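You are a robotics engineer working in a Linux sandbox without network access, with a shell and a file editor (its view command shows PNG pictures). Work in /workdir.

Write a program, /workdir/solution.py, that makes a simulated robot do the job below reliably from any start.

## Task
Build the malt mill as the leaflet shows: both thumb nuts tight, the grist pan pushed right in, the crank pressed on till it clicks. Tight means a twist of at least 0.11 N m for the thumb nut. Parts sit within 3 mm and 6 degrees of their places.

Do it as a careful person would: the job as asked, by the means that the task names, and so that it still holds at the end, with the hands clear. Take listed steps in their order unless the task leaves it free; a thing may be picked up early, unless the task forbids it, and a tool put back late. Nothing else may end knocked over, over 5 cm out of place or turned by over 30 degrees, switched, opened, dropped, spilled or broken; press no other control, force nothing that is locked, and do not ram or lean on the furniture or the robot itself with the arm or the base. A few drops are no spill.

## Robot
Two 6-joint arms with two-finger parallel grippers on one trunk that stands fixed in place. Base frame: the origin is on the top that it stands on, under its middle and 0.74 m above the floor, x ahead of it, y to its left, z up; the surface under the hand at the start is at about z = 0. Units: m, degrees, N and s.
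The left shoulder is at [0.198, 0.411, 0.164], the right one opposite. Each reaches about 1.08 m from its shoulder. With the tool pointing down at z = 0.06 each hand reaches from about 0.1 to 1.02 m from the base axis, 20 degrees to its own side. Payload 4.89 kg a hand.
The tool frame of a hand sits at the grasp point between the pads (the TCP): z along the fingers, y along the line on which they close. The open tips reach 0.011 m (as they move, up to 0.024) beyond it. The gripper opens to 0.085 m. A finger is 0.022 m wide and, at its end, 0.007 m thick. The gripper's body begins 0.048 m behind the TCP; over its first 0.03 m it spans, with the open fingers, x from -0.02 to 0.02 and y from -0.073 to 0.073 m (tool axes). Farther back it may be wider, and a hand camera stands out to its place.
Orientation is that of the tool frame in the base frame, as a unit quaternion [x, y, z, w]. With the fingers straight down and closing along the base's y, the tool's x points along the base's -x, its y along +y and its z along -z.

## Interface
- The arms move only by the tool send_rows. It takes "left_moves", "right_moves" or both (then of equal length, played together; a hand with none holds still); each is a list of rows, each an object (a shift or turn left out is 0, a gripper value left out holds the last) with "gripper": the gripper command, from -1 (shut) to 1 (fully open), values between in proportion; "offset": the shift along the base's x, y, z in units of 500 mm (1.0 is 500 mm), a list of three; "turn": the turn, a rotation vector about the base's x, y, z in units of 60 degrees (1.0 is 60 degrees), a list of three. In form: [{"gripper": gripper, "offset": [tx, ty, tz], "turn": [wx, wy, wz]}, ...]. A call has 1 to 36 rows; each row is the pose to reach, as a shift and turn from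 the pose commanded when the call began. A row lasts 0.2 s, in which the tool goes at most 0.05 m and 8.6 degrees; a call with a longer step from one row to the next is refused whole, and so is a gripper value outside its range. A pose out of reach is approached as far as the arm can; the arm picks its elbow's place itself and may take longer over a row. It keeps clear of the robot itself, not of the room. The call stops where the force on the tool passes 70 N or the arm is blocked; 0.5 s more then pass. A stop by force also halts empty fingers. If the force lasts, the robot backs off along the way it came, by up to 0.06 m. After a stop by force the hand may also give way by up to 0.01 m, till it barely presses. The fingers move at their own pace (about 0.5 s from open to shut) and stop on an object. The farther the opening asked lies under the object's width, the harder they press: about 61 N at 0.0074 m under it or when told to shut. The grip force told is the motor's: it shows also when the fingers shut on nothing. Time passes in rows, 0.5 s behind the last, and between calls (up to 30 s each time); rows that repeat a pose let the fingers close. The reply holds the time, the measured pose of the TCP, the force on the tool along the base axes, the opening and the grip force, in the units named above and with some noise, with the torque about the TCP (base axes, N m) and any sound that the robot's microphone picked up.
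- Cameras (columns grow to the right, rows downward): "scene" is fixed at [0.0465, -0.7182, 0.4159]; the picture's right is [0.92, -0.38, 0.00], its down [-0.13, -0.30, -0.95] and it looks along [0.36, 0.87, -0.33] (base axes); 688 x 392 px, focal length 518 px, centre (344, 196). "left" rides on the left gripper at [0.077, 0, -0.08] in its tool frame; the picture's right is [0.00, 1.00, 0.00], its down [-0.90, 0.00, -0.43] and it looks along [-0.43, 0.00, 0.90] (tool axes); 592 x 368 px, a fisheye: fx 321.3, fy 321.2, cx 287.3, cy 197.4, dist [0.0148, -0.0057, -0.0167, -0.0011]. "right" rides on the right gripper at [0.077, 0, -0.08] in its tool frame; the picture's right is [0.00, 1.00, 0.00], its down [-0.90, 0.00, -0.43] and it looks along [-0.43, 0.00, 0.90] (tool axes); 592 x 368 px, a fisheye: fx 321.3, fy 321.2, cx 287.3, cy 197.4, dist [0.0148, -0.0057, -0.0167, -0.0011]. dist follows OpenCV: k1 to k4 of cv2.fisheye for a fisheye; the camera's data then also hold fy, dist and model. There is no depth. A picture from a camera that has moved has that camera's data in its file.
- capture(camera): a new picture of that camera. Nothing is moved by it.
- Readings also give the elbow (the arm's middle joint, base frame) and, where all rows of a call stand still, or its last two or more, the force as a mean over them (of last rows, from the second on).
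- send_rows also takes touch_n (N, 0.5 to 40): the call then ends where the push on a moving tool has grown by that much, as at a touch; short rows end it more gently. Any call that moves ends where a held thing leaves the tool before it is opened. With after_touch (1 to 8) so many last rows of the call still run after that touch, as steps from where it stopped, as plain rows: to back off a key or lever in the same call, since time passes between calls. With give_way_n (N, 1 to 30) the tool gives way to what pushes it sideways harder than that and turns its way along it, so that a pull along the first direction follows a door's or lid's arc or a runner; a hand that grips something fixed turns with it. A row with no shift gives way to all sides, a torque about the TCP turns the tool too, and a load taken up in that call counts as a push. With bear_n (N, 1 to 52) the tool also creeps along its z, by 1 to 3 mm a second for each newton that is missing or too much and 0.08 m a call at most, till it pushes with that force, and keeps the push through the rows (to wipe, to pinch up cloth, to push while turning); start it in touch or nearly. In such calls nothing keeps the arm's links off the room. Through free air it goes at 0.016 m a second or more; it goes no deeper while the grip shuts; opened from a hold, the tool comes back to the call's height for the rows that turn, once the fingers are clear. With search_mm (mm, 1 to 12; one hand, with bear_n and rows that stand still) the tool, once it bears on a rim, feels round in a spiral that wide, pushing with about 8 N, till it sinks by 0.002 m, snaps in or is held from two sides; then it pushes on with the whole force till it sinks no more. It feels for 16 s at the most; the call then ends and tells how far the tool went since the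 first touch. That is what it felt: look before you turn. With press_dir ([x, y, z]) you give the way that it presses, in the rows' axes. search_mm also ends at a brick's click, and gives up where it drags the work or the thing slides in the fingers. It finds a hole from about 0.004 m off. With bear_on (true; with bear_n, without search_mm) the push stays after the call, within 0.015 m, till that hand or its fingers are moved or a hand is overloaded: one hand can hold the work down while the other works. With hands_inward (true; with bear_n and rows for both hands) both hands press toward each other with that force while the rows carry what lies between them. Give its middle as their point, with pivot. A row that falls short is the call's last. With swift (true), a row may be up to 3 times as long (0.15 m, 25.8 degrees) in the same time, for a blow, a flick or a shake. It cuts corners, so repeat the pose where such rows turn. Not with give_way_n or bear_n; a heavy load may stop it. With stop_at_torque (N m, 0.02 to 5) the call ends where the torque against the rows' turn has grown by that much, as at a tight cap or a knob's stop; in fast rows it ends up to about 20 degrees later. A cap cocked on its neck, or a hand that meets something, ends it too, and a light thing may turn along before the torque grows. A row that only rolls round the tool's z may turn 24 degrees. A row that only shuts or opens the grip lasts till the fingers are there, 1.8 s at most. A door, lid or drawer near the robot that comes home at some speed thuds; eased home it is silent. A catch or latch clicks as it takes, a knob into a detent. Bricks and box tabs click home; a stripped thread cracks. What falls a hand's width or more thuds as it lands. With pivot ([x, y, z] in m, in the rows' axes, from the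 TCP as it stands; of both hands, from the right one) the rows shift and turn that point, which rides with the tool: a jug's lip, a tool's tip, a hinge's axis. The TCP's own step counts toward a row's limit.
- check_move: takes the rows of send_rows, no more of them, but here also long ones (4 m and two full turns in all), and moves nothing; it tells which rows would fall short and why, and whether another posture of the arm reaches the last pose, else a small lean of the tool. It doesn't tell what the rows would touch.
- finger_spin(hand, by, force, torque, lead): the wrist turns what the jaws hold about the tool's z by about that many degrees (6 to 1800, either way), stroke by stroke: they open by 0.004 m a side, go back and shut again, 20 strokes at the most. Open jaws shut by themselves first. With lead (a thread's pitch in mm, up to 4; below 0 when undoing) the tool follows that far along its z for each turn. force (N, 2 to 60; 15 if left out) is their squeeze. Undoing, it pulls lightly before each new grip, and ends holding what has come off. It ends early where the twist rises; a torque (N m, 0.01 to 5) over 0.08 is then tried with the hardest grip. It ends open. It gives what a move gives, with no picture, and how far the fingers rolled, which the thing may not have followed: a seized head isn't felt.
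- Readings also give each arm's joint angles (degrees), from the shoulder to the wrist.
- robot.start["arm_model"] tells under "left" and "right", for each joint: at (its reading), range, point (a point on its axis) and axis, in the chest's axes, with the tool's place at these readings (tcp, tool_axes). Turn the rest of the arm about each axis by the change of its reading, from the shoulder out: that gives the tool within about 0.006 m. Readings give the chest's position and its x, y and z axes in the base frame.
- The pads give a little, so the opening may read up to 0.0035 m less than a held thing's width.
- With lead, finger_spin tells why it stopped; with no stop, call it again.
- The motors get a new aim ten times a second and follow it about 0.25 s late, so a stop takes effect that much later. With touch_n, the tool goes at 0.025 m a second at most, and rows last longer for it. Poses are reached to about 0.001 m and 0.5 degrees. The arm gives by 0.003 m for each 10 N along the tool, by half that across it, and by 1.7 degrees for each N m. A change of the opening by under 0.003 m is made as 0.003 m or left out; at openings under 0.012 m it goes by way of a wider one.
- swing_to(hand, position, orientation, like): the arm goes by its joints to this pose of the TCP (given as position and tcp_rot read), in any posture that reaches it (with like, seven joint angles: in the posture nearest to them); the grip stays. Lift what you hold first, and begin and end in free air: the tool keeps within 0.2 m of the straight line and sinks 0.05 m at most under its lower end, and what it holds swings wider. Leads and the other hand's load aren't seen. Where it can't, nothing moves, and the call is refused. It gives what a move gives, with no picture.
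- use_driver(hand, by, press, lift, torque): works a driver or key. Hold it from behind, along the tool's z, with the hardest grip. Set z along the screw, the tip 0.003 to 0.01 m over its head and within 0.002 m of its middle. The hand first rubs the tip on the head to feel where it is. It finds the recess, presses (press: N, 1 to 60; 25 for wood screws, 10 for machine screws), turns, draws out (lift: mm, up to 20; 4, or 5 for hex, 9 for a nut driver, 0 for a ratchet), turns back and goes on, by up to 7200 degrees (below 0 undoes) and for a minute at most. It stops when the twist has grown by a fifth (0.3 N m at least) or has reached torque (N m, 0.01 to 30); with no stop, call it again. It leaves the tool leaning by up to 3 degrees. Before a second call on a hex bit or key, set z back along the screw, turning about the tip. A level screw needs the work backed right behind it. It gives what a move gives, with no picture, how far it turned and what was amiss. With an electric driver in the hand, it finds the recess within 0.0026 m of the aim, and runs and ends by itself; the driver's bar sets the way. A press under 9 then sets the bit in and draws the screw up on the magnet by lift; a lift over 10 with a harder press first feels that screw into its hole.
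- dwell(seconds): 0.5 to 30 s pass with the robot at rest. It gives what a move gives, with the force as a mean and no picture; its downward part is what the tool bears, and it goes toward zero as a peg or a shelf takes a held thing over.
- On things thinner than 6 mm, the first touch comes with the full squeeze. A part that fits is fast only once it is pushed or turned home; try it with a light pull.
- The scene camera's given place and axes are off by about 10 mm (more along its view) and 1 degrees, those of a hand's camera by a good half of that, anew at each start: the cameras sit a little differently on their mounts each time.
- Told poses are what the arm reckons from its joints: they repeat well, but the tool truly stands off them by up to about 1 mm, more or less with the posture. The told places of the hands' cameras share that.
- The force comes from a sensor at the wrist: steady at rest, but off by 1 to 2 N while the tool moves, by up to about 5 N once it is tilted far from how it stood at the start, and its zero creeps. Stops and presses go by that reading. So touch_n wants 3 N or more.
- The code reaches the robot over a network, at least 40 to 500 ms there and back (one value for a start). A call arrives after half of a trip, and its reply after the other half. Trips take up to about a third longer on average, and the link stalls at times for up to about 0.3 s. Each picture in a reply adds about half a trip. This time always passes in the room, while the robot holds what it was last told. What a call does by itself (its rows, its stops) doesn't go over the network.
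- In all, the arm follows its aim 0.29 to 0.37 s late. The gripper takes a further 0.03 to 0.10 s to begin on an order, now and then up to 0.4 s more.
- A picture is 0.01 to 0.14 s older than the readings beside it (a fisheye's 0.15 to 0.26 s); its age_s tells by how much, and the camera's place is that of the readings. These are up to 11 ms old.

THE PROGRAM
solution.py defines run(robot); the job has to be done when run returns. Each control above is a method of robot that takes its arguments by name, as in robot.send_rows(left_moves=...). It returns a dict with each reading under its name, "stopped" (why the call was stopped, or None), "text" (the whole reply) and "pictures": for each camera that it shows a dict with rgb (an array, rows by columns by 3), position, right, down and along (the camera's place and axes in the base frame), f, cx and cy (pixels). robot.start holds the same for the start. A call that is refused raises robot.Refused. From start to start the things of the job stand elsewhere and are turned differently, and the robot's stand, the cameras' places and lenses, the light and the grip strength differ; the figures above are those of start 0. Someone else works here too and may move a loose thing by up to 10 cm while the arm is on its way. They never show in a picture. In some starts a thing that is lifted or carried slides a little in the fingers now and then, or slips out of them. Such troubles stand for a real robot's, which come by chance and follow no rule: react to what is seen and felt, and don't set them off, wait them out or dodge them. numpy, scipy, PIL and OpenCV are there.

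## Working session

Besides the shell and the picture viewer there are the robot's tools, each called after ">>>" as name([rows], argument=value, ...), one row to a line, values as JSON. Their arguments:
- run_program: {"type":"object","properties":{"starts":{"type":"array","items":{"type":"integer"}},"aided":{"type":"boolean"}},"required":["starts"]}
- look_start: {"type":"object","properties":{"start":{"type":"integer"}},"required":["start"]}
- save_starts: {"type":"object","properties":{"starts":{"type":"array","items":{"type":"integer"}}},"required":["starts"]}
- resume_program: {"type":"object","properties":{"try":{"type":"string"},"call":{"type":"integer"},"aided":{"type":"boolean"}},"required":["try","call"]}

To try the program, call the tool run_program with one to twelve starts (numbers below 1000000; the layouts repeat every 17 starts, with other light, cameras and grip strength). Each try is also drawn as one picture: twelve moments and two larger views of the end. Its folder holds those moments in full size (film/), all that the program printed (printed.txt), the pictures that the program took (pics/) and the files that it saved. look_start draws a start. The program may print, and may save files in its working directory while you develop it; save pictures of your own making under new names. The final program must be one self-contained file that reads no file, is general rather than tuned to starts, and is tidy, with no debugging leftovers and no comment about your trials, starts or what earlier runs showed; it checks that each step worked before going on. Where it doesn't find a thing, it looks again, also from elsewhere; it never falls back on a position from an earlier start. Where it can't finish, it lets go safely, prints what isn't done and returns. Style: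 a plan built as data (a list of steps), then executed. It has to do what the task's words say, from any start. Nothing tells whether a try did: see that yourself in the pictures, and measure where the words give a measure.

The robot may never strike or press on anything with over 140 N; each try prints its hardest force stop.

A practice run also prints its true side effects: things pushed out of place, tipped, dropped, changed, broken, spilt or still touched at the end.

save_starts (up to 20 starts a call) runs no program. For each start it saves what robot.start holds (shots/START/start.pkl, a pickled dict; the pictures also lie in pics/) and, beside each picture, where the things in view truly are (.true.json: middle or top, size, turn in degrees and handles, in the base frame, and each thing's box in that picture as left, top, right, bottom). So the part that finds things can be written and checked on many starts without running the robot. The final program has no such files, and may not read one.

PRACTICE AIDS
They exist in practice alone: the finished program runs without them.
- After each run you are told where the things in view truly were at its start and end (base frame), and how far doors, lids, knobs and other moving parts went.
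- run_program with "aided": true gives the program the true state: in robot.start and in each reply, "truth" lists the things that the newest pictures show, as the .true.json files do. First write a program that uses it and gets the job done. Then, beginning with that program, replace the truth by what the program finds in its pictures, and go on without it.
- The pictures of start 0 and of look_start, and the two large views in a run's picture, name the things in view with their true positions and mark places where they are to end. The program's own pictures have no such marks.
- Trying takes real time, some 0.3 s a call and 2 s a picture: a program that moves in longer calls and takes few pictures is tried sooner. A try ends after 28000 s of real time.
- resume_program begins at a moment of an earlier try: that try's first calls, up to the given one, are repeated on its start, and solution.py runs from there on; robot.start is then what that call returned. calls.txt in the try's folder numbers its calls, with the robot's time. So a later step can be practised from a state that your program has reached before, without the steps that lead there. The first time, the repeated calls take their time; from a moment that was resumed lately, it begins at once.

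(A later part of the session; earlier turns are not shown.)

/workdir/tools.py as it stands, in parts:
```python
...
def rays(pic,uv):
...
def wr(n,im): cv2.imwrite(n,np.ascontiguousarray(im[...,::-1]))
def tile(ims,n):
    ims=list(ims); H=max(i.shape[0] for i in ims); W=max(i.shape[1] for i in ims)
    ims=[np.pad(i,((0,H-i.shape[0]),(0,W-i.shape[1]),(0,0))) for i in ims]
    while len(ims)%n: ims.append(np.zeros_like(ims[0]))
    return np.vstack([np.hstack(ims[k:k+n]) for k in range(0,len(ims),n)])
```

>>> run_program(starts=[4], aided=true)

```text
start 4: the program ran to its end; ended at 258 s after 155 calls; force stops 0; side effects: none; picture: runs/003_start4/film.png
truly, at the start (base frame, m): mill frame middle [0.356, 0.003, 0.055], turned -88.0 degrees; bronze bearing middle [0.251, 0.116, 0.007], turned 123.0 degrees; bronze bearing middle [0.246, 0.218, 0.007], turned 114.0 degrees; bronze bearing middle [0.233, -0.079, 0.007], turned -13.0 degrees; drive roller middle [0.414, -0.246, 0.011], turned -1.0 degrees; idle roller middle [0.484, -0.234, 0.011], turned 179.0 degrees; keeper bar middle [0.188, 0.035, 0.001], turned -171.0 degrees; keeper bar middle [0.333, 0.266, 0.001], turned -91.0 degrees; malt hopper middle [0.531, 0.145, 0.042], turned -125.0 degrees; grist pan middle [0.368, 0.436, 0.011], turned -94.0 degrees; thumb nut middle [0.151, -0.103, -0.001], turned 25.0 degrees; thumb nut middle [0.321, -0.15, -0.001], turned -18.0 degrees; mill crank middle [0.276, -0.33, 0.001], turned -16.0 degrees; leaflet middle [0.656, -0.267, 0.132], turned -91.0 degrees; roller cradle middle [0.449, -0.234, -0.004], turned -91.0 degrees
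truly, at the end (base frame, m): mill frame middle [0.356, 0.003, 0.055], turned -88.0 degrees; bronze bearing middle [0.075, 0.288, 0.007], turned 21.0 degrees; bronze bearing middle [0.251, 0.116, 0.007], turned 123.0 degrees; bronze bearing middle [0.246, 0.218, 0.007], turned 114.0 degrees; bronze bearing middle [0.233, -0.079, 0.007], turned -13.0 degrees; drive roller middle [0.414, -0.246, 0.011], turned -1.0 degrees; idle roller middle [0.484, -0.234, 0.011], turned 179.0 degrees; keeper bar middle [0.188, 0.035, 0.001], turned -171.0 degrees; keeper bar middle [0.333, 0.266, 0.001], turned -91.0 degrees; malt hopper middle [0.531, 0.145, 0.042], turned -125.0 degrees; grist pan middle [0.368, 0.436, 0.011], turned -94.0 degrees; thumb nut middle [0.151, -0.103, -0.001], turned 25.0 degrees; thumb nut middle [0.321, -0.15, -0.001], turned -18.0 degrees; mill crank middle [0.276, -0.33, 0.001], turned -16.0 degrees; roller cradle middle [0.449, -0.234, -0.004], turned -91.0 degrees; leaflet middle [0.656, -0.267, 0.132], turned -91.0 degrees
{'name': 'mill frame', 'centre': [0.356, 0.003, 0.055], 'size': [0.158, 0.148, 0.131], 'yaw': -88.0, 'tilt': 0, 'foot_top_z': [-0.01, 0.121]}
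{'name': 'bronze bearing', 'centre': [0.251, 0.116, 0.007], 'size': [0.016, 0.02, 0.034], 'yaw': 123.0, 'tilt': 0, 'foot_top_z': [-0.01, 0.024]}
{'name': 'bronze bearing', 'centre': [0.246, 0.218, 0.007], 'size': [0.016, 0.02, 0.034], 'yaw': 114.0, 'tilt': 0, 'foot_top_z': [-0.01, 0.024]}
{'name': 'bronze bearing', 'centre': [0.233, -0.079, 0.007], 'size': [0.016, 0.02, 0.034], 'yaw': -13.0, 'tilt': 0, 'foot_top_z': [-0.01, 0.024]}
{'name': 'drive roller', 'centre': [0.414, -0.246, 0.011], 'size': [0.03, 0.03, 0.163], 'yaw': -1.0, 'tilt': 90, 'foot_top_z': [-0.005, 0.027]}
{'name': 'idle roller', 'centre': [0.484, -0.234, 0.011], 'size': [0.03, 0.03, 0.137], 'yaw': 179.0, 'tilt': 90, 'foot_top_z': [-0.005, 0.027]}
{'name': 'keeper bar', 'centre': [0.188, 0.035, 0.001], 'size': [0.016, 0.055, 0.021], 'yaw': -171.0, 'tilt': 0, 'foot_top_z': [-0.01, 0.011]}
{'name': 'keeper bar', 'centre': [0.333, 0.266, 0.001], 'size': [0.016, 0.055, 0.021], 'yaw': -91.0, 'tilt': 0, 'foot_top_z': [-0.01, 0.011]}
{'name': 'malt hopper', 'centre': [0.531, 0.145, 0.042], 'size': [0.091, 0.131, 0.104], 'yaw': -125.0, 'tilt': 0, 'foot_top_z': [-0.01, 0.094]}
{'name': 'grist pan', 'centre': [0.368, 0.436, 0.011], 'size': [0.089, 0.132, 0.042], 'yaw': -94.0, 'tilt': 0, 'foot_top_z': [-0.01, 0.032]}
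{'name': 'thumb nut', 'centre': [0.151, -0.103, -0.001], 'size': [0.022, 0.022, 0.017], 'yaw': 25.0, 'tilt': 0, 'foot_top_z': [-0.01, 0.007]}
{'name': 'thumb nut', 'centre': [0.321, -0.15, -0.001], 'size': [0.022, 0.022, 0.017], 'yaw': -18.0, 'tilt': 0, 'foot_top_z': [-0.01, 0.007]}
{'name': 'mill crank', 'centre': [0.276, -0.33, 0.001], 'size': [0.089, 0.022, 0.074], 'yaw': -16.0, 'tilt': 90, 'foot_top_z': [-0.01, 0.012]}
{'name': 'leaflet', 'centre': [0.656, -0.267, 0.132], 'size': [0.449, 0.206, 0.284], 'yaw': -91.0, 'tilt': 0, 'foot_top_z': [-0.01, 0.274]}
{'name': 'roller cradle', 'centre': [0.449, -0.234, -0.004], 'size': [0.079, 0.109, 0.011], 'yaw': -91.0, 'tilt': 0, 'foot_top_z': [-0.01, 0.001]}
```

```bash
cd /workdir; python3 - <<'E'
from tools import *
L=pickle.load(open('runs/003_start4/log.pkl','rb'))
print([(i,l['tag']) for i,l in enumerate(L)])
def crop(l,w,h,z):
    im=l['pic']['rgb']; x,y=287,190
    return cv2.resize(im[max(0,y-h//2):y+h//2,x-w//2:x+w//2],None,fx=z,fy=z,interpolation=cv2.INTER_CUBIC)
F=[l for l in L if l['tag'].startswith('frame')]
wr('v/a.png',tile([crop(F[i],330,330,2) for i in(0,1,4,5,8,10)],3))
F=[l for l in L if l['tag'] in('crank',)]
G=[l for l in L if l['tag'] in('roller',)]
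wr('v/b.png',tile([crop(l,240,240,2) for l in F]+[crop(l,360,360,480/360) for l in G[:2]],3))
F=[l for l in L if l['tag'] in('bearing','nut','bar')]
wr('v/c.png',tile([crop(l,100,100,4) if l['tag']!='bar' else crop(l,160,160,2.5) for l in F],4))
F=[l for l in L if l['tag'] in('pan','hopper')]
wr('v/d.png',tile([crop(l,330,330,1.2) for l in F],4))
E
```

```text
[(0, 'frame'), (1, 'frame'), (2, 'frame'), (3, 'frame'), (4, 'frame'), (5, 'frame'), (6, 'frame'), (7, 'frame'), (8, 'frametop'), (9, 'frametop'), (10, 'frameside'), (11, 'crank'), (12, 'crank'), (13, 'crank'), (14, 'crank'), (15, 'nut'), (16, 'nut'), (17, 'roller'), (18, 'roller'), (19, 'roller'), (20, 'bearing'), (21, 'bearing'), (22, 'bearing'), (23, 'bearing'), (24, 'bearing'), (25, 'bar'), (26, 'bar'), (27, 'bar'), (28, 'bar'), (29, 'pan'), (30, 'pan'), (31, 'pan'), (32, 'hopper'), (33, 'hopper'), (34, 'hopper'), (35, 'hopper'), (36, 'hopper')]
```

View /workdir/v/a.png

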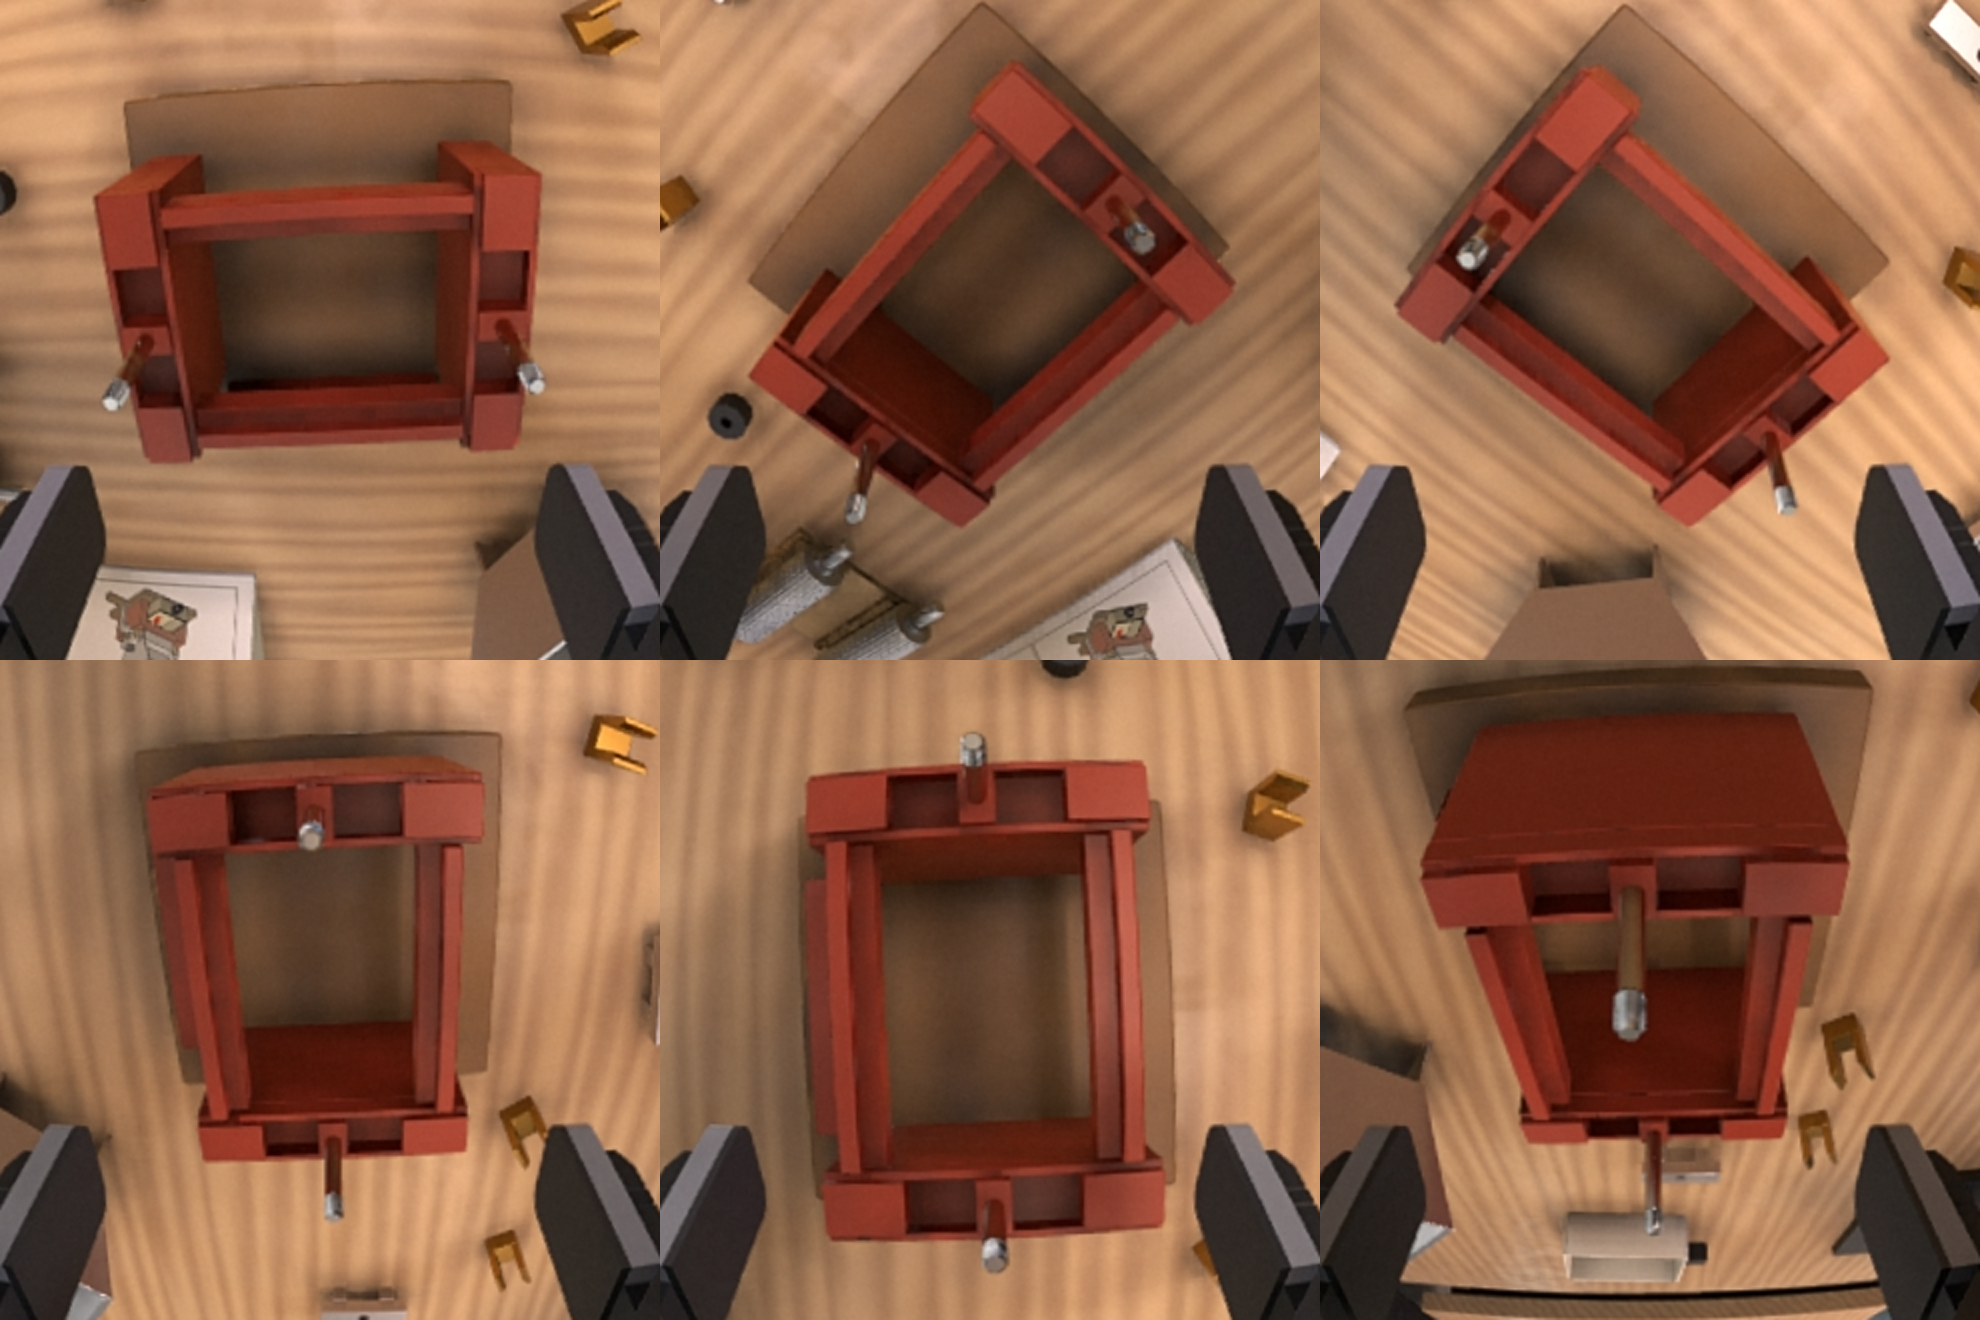

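View /workdir/v/b.png

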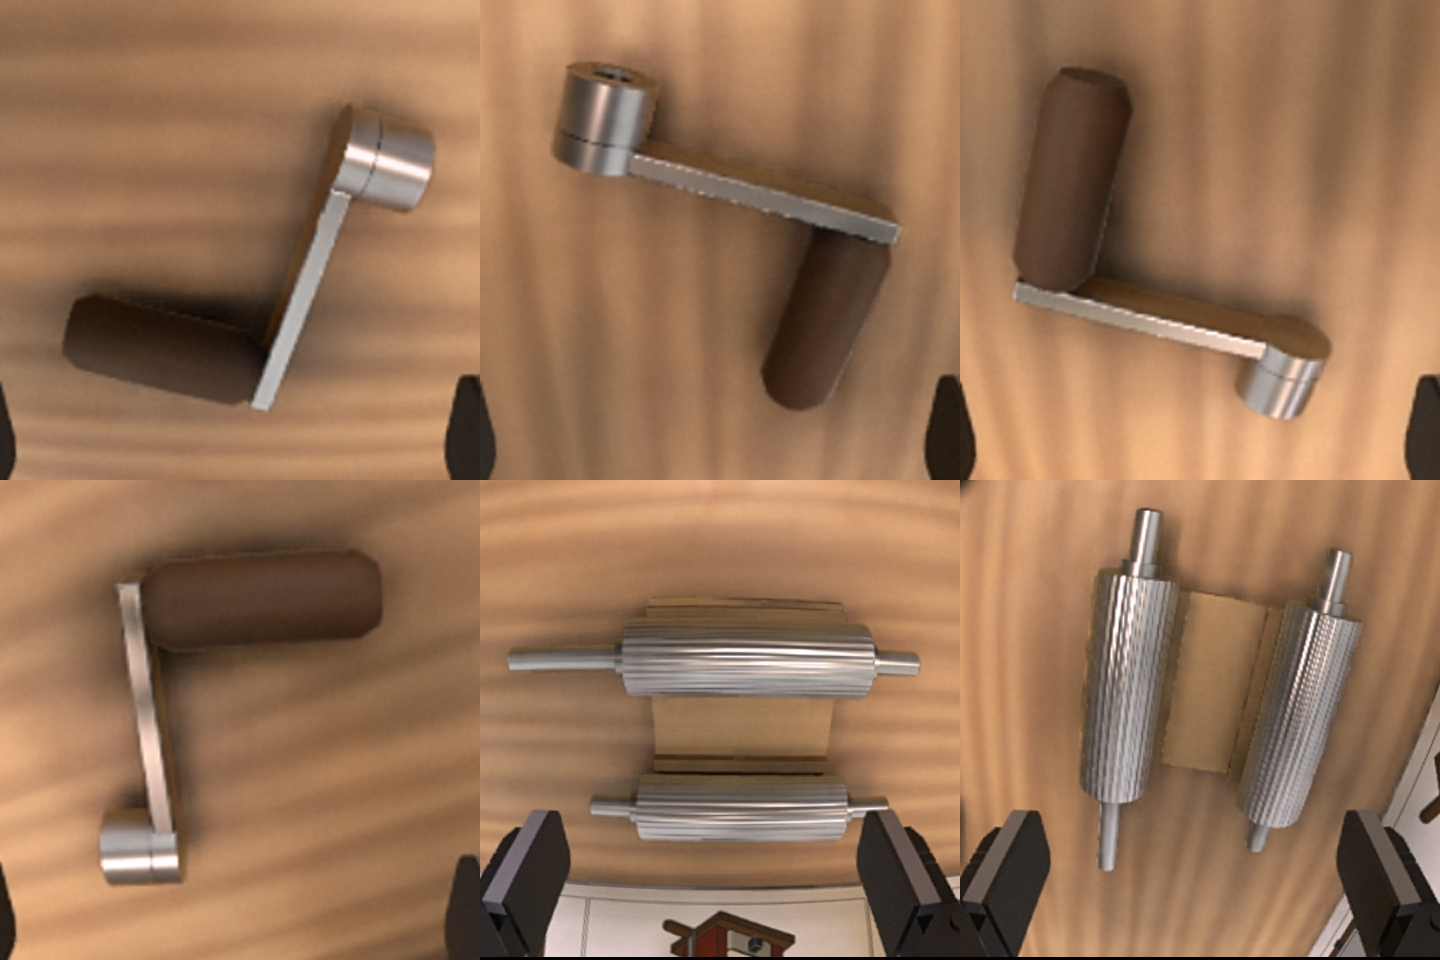

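View /workdir/v/c.png

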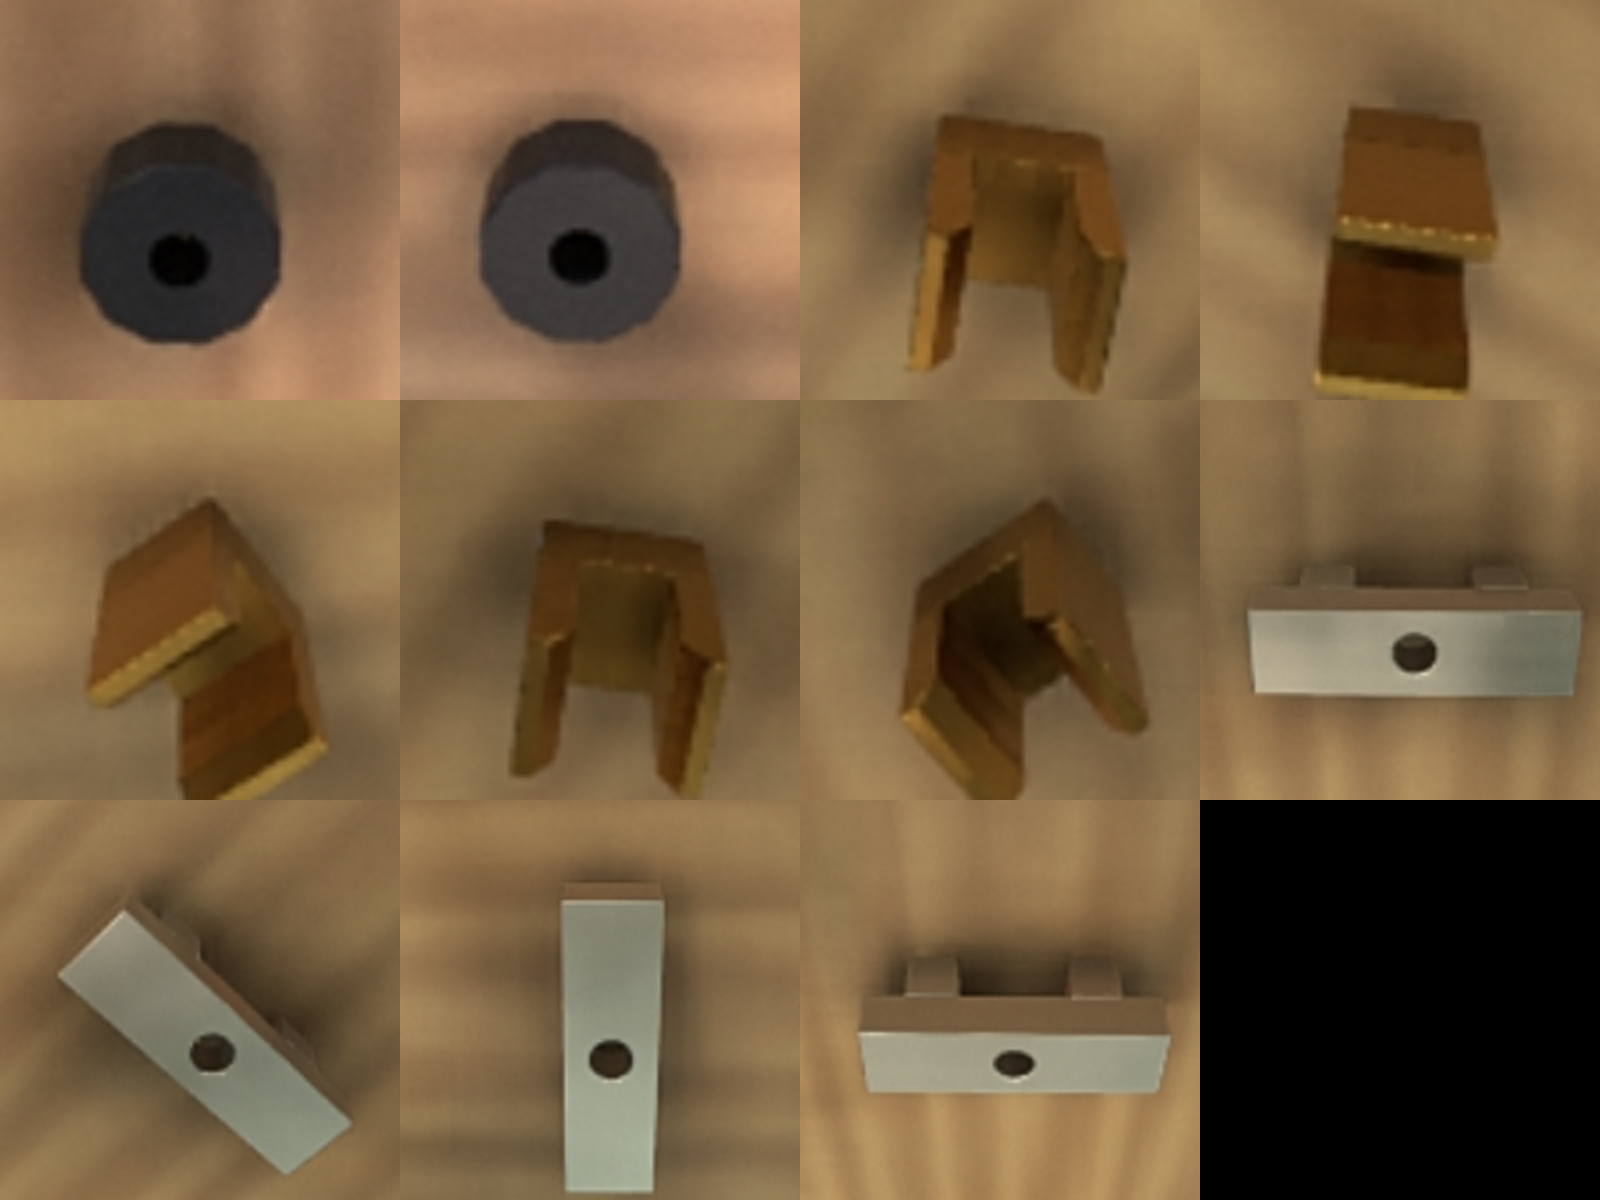

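View /workdir/v/d.png

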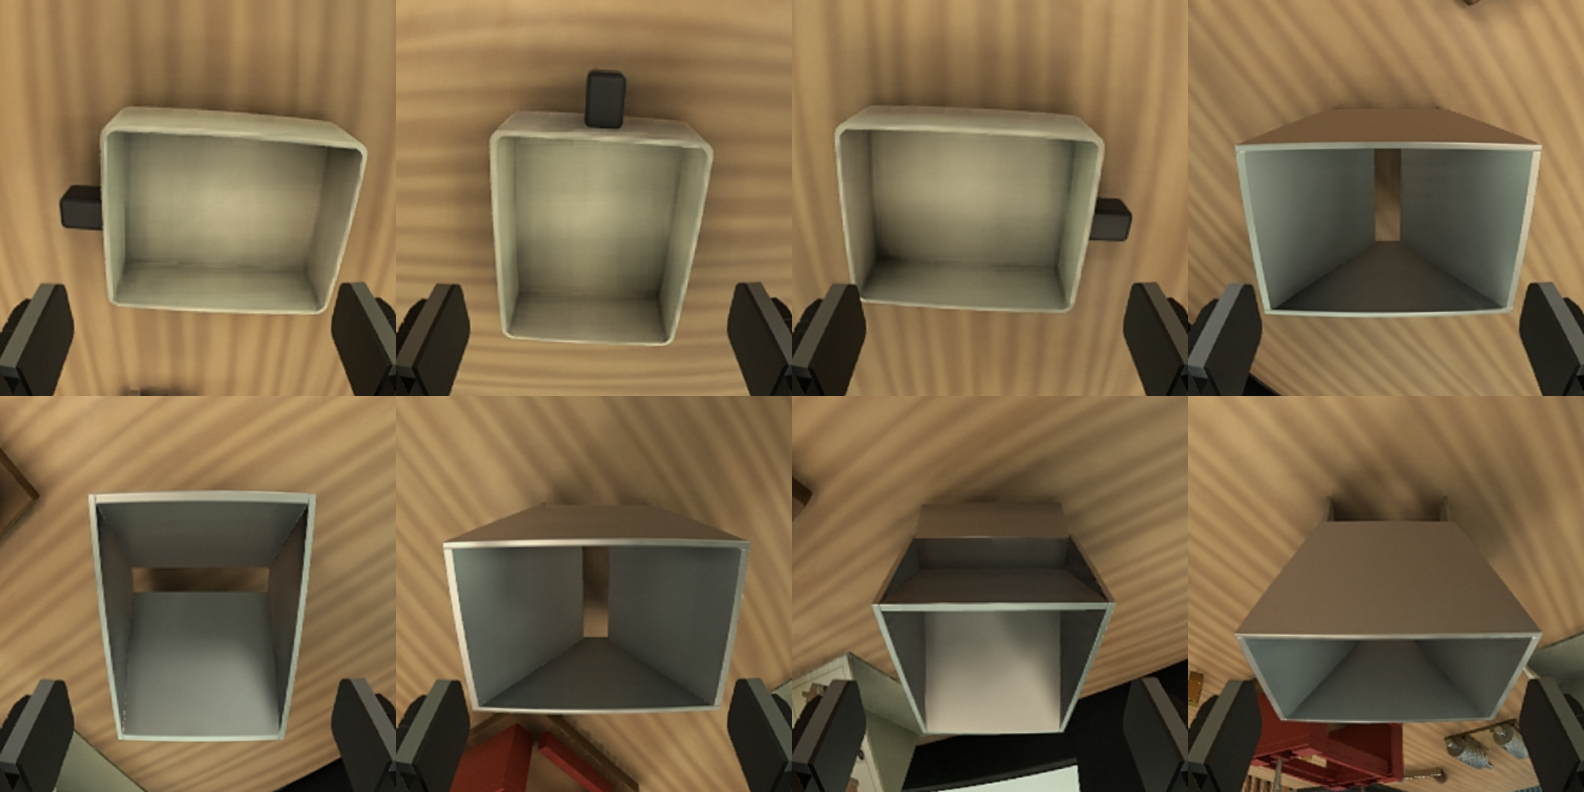

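>>> save_starts(starts=[17,18,19,20,21,22,23,24,25,26,27,28,29,30,31,32,33,34,35,36])

```text
shots/17: start.pkl, pics/000_scene.true.json, pics/000_right.true.json, pics/000_left.true.json
shots/18: start.pkl, pics/000_scene.true.json, pics/000_right.true.json, pics/000_left.true.json
shots/19: start.pkl, pics/000_scene.true.json, pics/000_right.true.json, pics/000_left.true.json
shots/20: start.pkl, pics/000_scene.true.json, pics/000_right.true.json, pics/000_left.true.json
shots/21: start.pkl, pics/000_scene.true.json, pics/000_right.true.json, pics/000_left.true.json
shots/22: start.pkl, pics/000_scene.true.json, pics/000_right.true.json, pics/000_left.true.json
shots/23: start.pkl, pics/000_scene.true.json, pics/000_right.true.json, pics/000_left.true.json
shots/24: start.pkl, pics/000_scene.true.json, pics/000_right.true.json, pics/000_left.true.json
shots/25: start.pkl, pics/000_scene.true.json, pics/000_right.true.json, pics/000_left.true.json
shots/26: start.pkl, pics/000_scene.true.json, pics/000_right.true.json, pics/000_left.true.json
shots/27: start.pkl, pics/000_scene.true.json, pics/000_right.true.json, pics/000_left.true.json
shots/28: start.pkl, pics/000_scene.true.json, pics/000_right.true.json, pics/000_left.true.json
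shots/29: start.pkl, pics/000_scene.true.json, pics/000_right.true.json, pics/000_left.true.json
shots/30: start.pkl, pics/000_scene.true.json, pics/000_right.true.json, pics/000_left.true.json
shots/31: start.pkl, pics/000_scene.true.json, pics/000_right.true.json, pics/000_left.true.json
shots/32: start.pkl, pics/000_scene.true.json, pics/000_right.true.json, pics/000_left.true.json
shots/33: start.pkl, pics/000_scene.true.json, pics/000_right.true.json, pics/000_left.true.json
shots/34: start.pkl, pics/000_scene.true.json, pics/000_right.true.json, pics/000_left.true.json
shots/35: start.pkl, pics/000_scene.true.json, pics/000_right.true.json, pics/000_left.true.json
shots/36: start.pkl, pics/000_scene.true.json, pics/000_right.true.json, pics/000_left.true.json
```

```bash
cd /workdir; python3 - <<'E'
from tools import *
ims=[]
for i in range(37):
    th={}
    for c in ['scene','right','left']:
        for t in json.load(open(f'shots/{i}/pics/000_{c}.true.json'))['things']:
            th[(t['name'],tuple(t['centre']))]=t
    N={t['name']:t for t in th.values()}
    odd=[(t['name'],t['tilt']) for t in th.values() if t['tilt']!=(90 if t['name'] in('drive roller','idle roller','mill crank') else 0)]
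    f=N['mill frame']
    print(i,f['centre'],f['yaw'],f['size'][0],[round(N[n]['size'][k]/f['size'][0],3) for n,k in(('drive roller',2),('malt hopper',1),('grist pan',1),('mill crank',0),('leaflet',0)) if n in N],odd)
    d=pickle.load(open(f'shots/{i}/start.pkl','rb'))
    ims.append(cv2.resize(d['pictures']['left']['rgb'],None,fx=.45,fy=.45,interpolation=cv2.INTER_AREA))
wr('v/a.png',tile(ims[:36],6))
E
```

```text
0 [0.294, 0.238, 0.064] -12.0 0.155 [1.032, 0.826, 0.832, 0.561, 2.548] []
1 [0.351, -0.082, 0.062] -124.0 0.159 [1.031, 0.824, 0.83, 0.56, 2.849] []
2 [0.49, 0.113, 0.064] 178.0 0.156 [1.032, 0.827, 0.833, 0.564, 2.91] []
3 [0.175, -0.01, 0.063] -81.0 0.161 [1.031, 0.826, 0.832, 0.565, 2.54] []
4 [0.356, 0.003, 0.055] -88.0 0.158 [1.032, 0.829, 0.835, 0.563, 2.842] []
5 [0.223, 0.113, 0.055] 13.0 0.155 [1.026, 0.819, 0.826, 0.561, 2.923] []
6 [0.274, -0.03, 0.056] -77.0 0.154 [1.032, 0.825, 0.831, 0.565, 2.688] []
7 [0.093, -0.141, 0.055] 91.0 0.15 [1.033, 0.827, 0.833, 0.567, 2.933] []
8 [0.372, -0.132, 0.063] -166.0 0.162 [1.031, 0.821, 0.827, 0.562, 2.747] []
9 [0.263, -0.158, 0.063] -86.0 0.156 [1.032, 0.827, 0.833, 0.564, 2.833] []
10 [0.205, 0.108, 0.06] -25.0 0.158 [1.032, 0.829, 0.835, 0.563, 2.829] []
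11 [0.345, 0.149, 0.054] -99.0 0.148 [1.027, 0.824, 0.831, 0.561, 2.797] []
12 [0.414, -0.029, 0.058] 94.0 0.151 [1.033, 0.828, 0.834, 0.563, 2.901] []
13 [0.292, 0.01, 0.056] -50.0 0.159 [1.031, 0.824, 0.83, 0.56, 2.73] []
14 [0.353, 0.153, 0.061] 97.0 0.149 [1.034, 0.826, 0.832, 0.564, 2.664] []
15 [0.35, 0.031, 0.058] -86.0 0.157 [1.032, 0.822, 0.828, 0.561, 2.656] []
16 [0.339, -0.181, 0.065] -175.0 0.159 [1.031, 0.824, 0.83, 0.56, 2.755] []
17 [0.294, 0.238, 0.064] -12.0 0.155 [1.032, 0.826, 0.832, 0.561, 2.548] []
18 [0.351, -0.082, 0.062] -124.0 0.159 [1.031, 0.824, 0.83, 0.56, 2.849] []
19 [0.49, 0.113, 0.064] 178.0 0.156 [1.032, 0.827, 0.833, 0.564, 2.91] []
20 [0.175, -0.01, 0.063] -81.0 0.161 [1.031, 0.826, 0.832, 0.565, 2.54] []
21 [0.356, 0.003, 0.055] -88.0 0.158 [1.032, 0.829, 0.835, 0.563, 2.842] []
22 [0.223, 0.113, 0.055] 13.0 0.155 [1.026, 0.819, 0.826, 0.561, 2.923] []
23 [0.274, -0.03, 0.056] -77.0 0.154 [1.032, 0.825, 0.831, 0.565, 2.688] []
24 [0.093, -0.141, 0.055] 91.0 0.15 [1.033, 0.827, 0.833, 0.567, 2.933] []
25 [0.372, -0.132, 0.063] -166.0 0.162 [1.031, 0.821, 0.827, 0.562, 2.747] []
26 [0.263, -0.158, 0.063] -86.0 0.156 [1.032, 0.827, 0.833, 0.564, 2.833] []
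27 [0.205, 0.108, 0.06] -25.0 0.158 [1.032, 0.829, 0.835, 0.563, 2.829] []
28 [0.345, 0.149, 0.054] -99.0 0.148 [1.027, 0.824, 0.831, 0.561, 2.797] []
29 [0.414, -0.029, 0.058] 94.0 0.151 [1.033, 0.828, 0.834, 0.563, 2.901] []
30 [0.292, 0.01, 0.056] -50.0 0.159 [1.031, 0.824, 0.83, 0.56, 2.73] []
31 [0.353, 0.153, 0.061] 97.0 0.149 [1.034, 0.826, 0.832, 0.564, 2.664] []
32 [0.35, 0.031, 0.058] -86.0 0.157 [1.032, 0.822, 0.828, 0.561, 2.656] []
33 [0.339, -0.181, 0.065] -175.0 0.159 [1.031, 0.824, 0.83, 0.56, 2.755] []
34 [0.294, 0.238, 0.064] -12.0 0.155 [1.032, 0.826, 0.832, 0.561, 2.548] []
35 [0.351, -0.082, 0.062] -124.0 0.159 [1.031, 0.824, 0.83, 0.56, 2.849] []
36 [0.49, 0.113, 0.064] 178.0 0.156 [1.032, 0.827, 0.833, 0.564, 2.91] []
```

View /workdir/v/a.png

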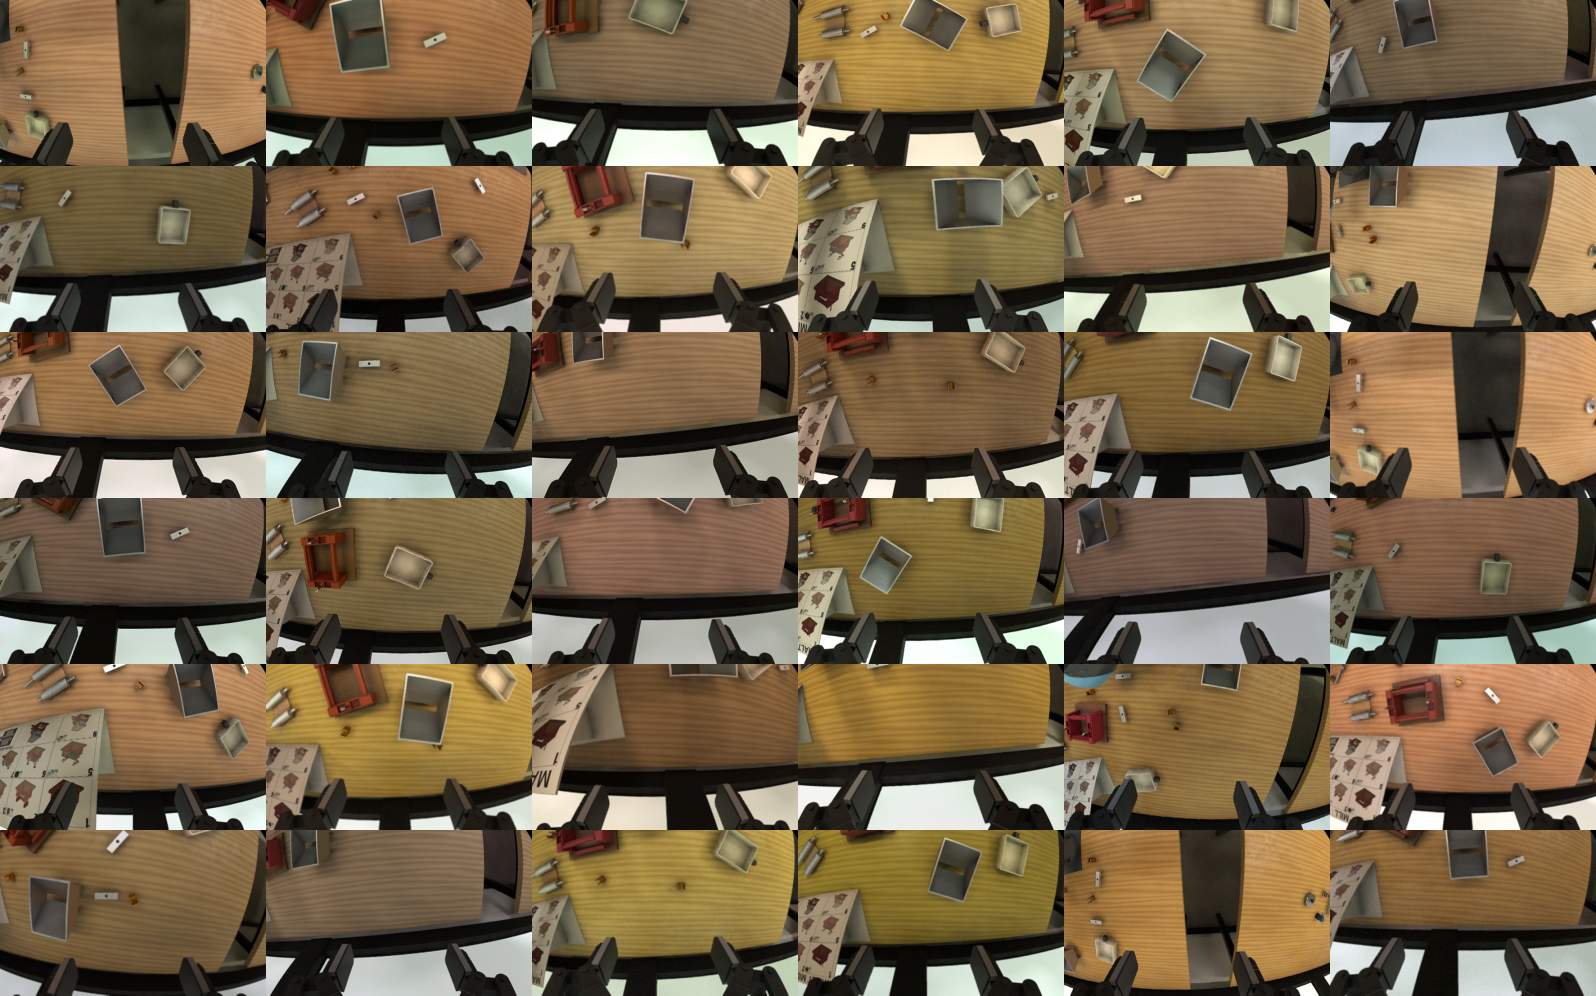

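```bash
cd /workdir
python3 - <<'E'
from tools import *
L=pickle.load(open('runs/003_start4/log.pkl','rb'))
idx=(0,1,4,5,8,10)
def px(X,Y):
    t=int(X//660)+3*int(Y//660); return L[idx[t]]['pic'],[(X%660)/2+122-.25,(Y%660)/2+25-.25]
a=np.radians(-88);R=np.array([[np.cos(a),-np.sin(a),0],[np.sin(a),np.cos(a),0],[0,0,1]]);o=np.array([.356,.003,-.01])
def tri(n,*obs):
    A=np.zeros((3,3));b=np.zeros(3)
    for X,Y in obs:
        pic,uv=px(X,Y);r=rays(pic,uv);M=np.eye(3)-np.outer(r,r);A+=M;b+=M@pic['position']
    P=np.linalg.solve(A,b);print(n,((P-o)@R*1000).round(1))
tri('studR',(114,398),(855,514),(1468,257),(310,836),(972,744),(1629,1026))
tri('studL',(533,384),(1141,241),(1786,505),(333,1211),(994,1258),(1653,1225))
tri('cheek R front outer',(96,196),(752,372),(1588,70),(484,783),(1146,765),(1846,858))
tri('cheek L front outer',(540,174),(1014,65),(1888,358),(466,1152),(1163,1226),(1785,1137))
tri('cheek R back outer',(147,462),(963,526),(1397,305),(150,797),(808,778),(1423,862))
tri('cheek L back outer',(519,448),(1234,290),(1688,526),(203,1160),(830,1239),(1527,1142))
tri('base R front',(125,102),(750,278),(1625,5),(500,735),(1870,686))
tri('base L front',(511,83),(983,3),(1887,261),(487,1071),(1811,1006))
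tri('pocket R front end outer',(114,270),(807,413),(1528,140),(402,783),(1066,770),(1746,862))
tri('pocket R back end outer',(139,402),(916,492),(1437,255),(229,792),(887,776),(1523,870))
tri('rail front R top',(166,225),(818,362),(1614,150),(444,848),(1113,832),(1793,922))
tri('rail front R top o',(163,209),(800,350),(1627,137),(462,847),(1131,831),(1812,920))
E
```

```text
studR [ 59.5   1.1 127.4]
studL [-56.8   0.2 125.3]
cheek R front outer [ 68.5 -48.5  88.2]
cheek L front outer [-66.1 -50.2  87. ]
cheek R back outer [68.5 50.2 86.7]
cheek L back outer [-66.8  49.4  86.8]
base R front [ 80.4 -73.2  12.9]
base L front [-76.1 -74.9  13.5]
pocket R front end outer [ 67.4 -24.1  88.5]
pocket R back end outer [67.1 25.7 87.9]
rail front R top [ 48.  -36.6  88.2]
rail front R top o [ 48.3 -42.1  88. ]
```

```bash
cd /workdir; python3 - <<'E'
from tools import *
from scipy.spatial.transform import Rotation as Rot
for h in('left','right'):
    A=[]
    for i in range(37):
        d=pickle.load(open(f'shots/{i}/start.pkl','rb'))
        p=np.array(d[h+'_position']);R=Rot.from_quat(d[h+'_tcp_rot']).as_matrix();c=d['pictures'][h]
        Rc=np.stack([c['right'],c['down'],c['along']],1)
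        A.append(np.r_[(c['position']-p)@R*1000,Rot.from_matrix(R.T@Rc).as_euler('xyz',degrees=True)])
    A=np.array(A);print(A.mean(0).round(3),A.std(0).round(3));print(A[:3].round(2),A[17:20].round(2))
E
```

```text
[ 7.6745e+01 -7.2000e-02 -8.0278e+01 -2.5499e+01 -1.3000e-02  8.9987e+01] [0.399 0.139 0.338 0.061 0.051 0.053]
[[ 7.690e+01  3.000e-01 -8.050e+01 -2.558e+01 -4.000e-02  9.002e+01]
 [ 7.656e+01  0.000e+00 -8.055e+01 -2.550e+01 -1.300e-01  8.999e+01]
 [ 7.680e+01 -2.000e-01 -8.040e+01 -2.546e+01  1.000e-02  9.001e+01]] [[ 7.660e+01 -6.000e-02 -8.070e+01 -2.546e+01  5.000e-02  8.988e+01]
 [ 7.650e+01  1.500e-01 -8.070e+01 -2.542e+01 -2.000e-02  9.005e+01]
 [ 7.670e+01 -2.000e-01 -8.030e+01 -2.544e+01 -4.000e-02  8.998e+01]]
[ 7.6440e+01  2.4600e-01 -7.9577e+01 -2.5498e+01 -3.0000e-03  8.9992e+01] [0.459 0.149 0.773 0.059 0.061 0.055]
[[ 7.640e+01  1.500e-01 -7.970e+01 -2.557e+01  2.000e-02  8.994e+01]
 [ 7.680e+01  5.000e-01 -7.980e+01 -2.548e+01 -1.100e-01  8.998e+01]
 [ 7.650e+01  3.000e-01 -7.960e+01 -2.550e+01  2.000e-02  8.997e+01]] [[ 7.640e+01  2.000e-01 -7.980e+01 -2.545e+01 -2.000e-02  8.988e+01]
 [ 7.654e+01  1.900e-01 -7.975e+01 -2.548e+01  2.000e-02  9.004e+01]
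 [ 7.680e+01  3.000e-01 -7.980e+01 -2.549e+01 -2.000e-02  8.998e+01]]
```

```bash
cd /workdir; python3 - <<'E'
from tools import *
from scipy.spatial.transform import Rotation as Rot
np.set_printoptions(suppress=True,linewidth=150)
for i in list(range(17)):
    o=[]
    for j in (i,i+17):
      for h in('left','right'):
        d=pickle.load(open(f'shots/{j}/start.pkl','rb'))
        p=np.array(d[h+'_position']);c=d['pictures'][h]
        Rc=np.stack([c['right'],c['down'],c['along']],1)
        R=Rc@Rot.from_euler('xyz',[-25.5,0,90],degrees=True).as_matrix().T
        o.append(((c['position']-p)@R*1000).round(1))
    print(i,*o)
E
```

```text
0 [ 76.8   0.2 -80.6] [ 76.3   0.3 -79.8] [ 76.7   0.2 -80.6] [ 76.5   0.3 -79.7]
1 [ 76.6  -0.2 -80.5] [ 76.8   0.4 -79.8] [ 76.6   0.1 -80.6] [ 76.6   0.2 -79.7]
2 [ 76.9  -0.2 -80.3] [ 76.5   0.4 -79.6] [ 76.8  -0.2 -80.2] [ 76.8   0.3 -79.8]
3 [ 76.1  -0.4 -78.9] [ 76.6   0.2 -79.5] [ 76.4   0.2 -80.4] [ 76.5   0.2 -80.3]
4 [ 76.5  -0.2 -80.3] [ 76.3   0.2 -79.8] [ 76.8  -0.2 -80.2] [ 76.7   0.2 -79.7]
5 [ 76.7   0.  -80.4] [ 74.9   0.3 -76.6] [ 77.    0.1 -80.5] [ 74.9   0.5 -76.4]
6 [ 76.9  -0.  -80. ] [ 76.5   0.1 -80.1] [ 76.6   0.1 -80.3] [ 76.5   0.4 -80. ]
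7 [ 76.5  -0.1 -80. ] [ 76.5   0.3 -79.7] [ 76.4  -0.1 -80.6] [ 76.3  -0.  -79.7]
8 [ 77.8   0.3 -79.4] [ 76.5   0.5 -79.5] [ 76.7  -0.2 -80.5] [ 76.6   0.3 -79.8]
9 [ 76.6  -0.1 -80.4] [ 76.6   0.4 -79.9] [ 76.4  -0.1 -80.6] [ 76.9   0.5 -79.9]
10 [ 76.3  -0.2 -80.4] [ 76.7  -0.  -79.9] [ 78.6  -0.2 -79.4] [ 76.6   0.3 -79.7]
11 [ 76.6  -0.2 -80.6] [ 75.7   0.1 -78.9] [ 76.8   0.1 -80.5] [ 76.4   0.5 -79.8]
12 [ 76.4  -0.1 -80.4] [ 76.5   0.5 -79.9] [ 76.6  -0.  -80.3] [ 77.6   0.2 -79.5]
13 [ 76.6  -0.1 -80.4] [ 76.4   0.1 -79.9] [ 77.   -0.1 -80.5] [ 76.2   0.1 -79.8]
14 [ 76.8  -0.1 -80.5] [ 76.2   0.2 -79.7] [ 76.9  -0.2 -80.1] [ 76.5  -0.  -79.7]
15 [ 76.8  -0.  -79.9] [ 76.4   0.1 -79.7] [ 77.1  -0.3 -80.2] [ 76.5   0.3 -80. ]
16 [ 76.7  -0.1 -80.3] [ 76.5   0.2 -79.9] [ 76.6  -0.3 -80.3] [ 76.5  -0.  -79.4]
```

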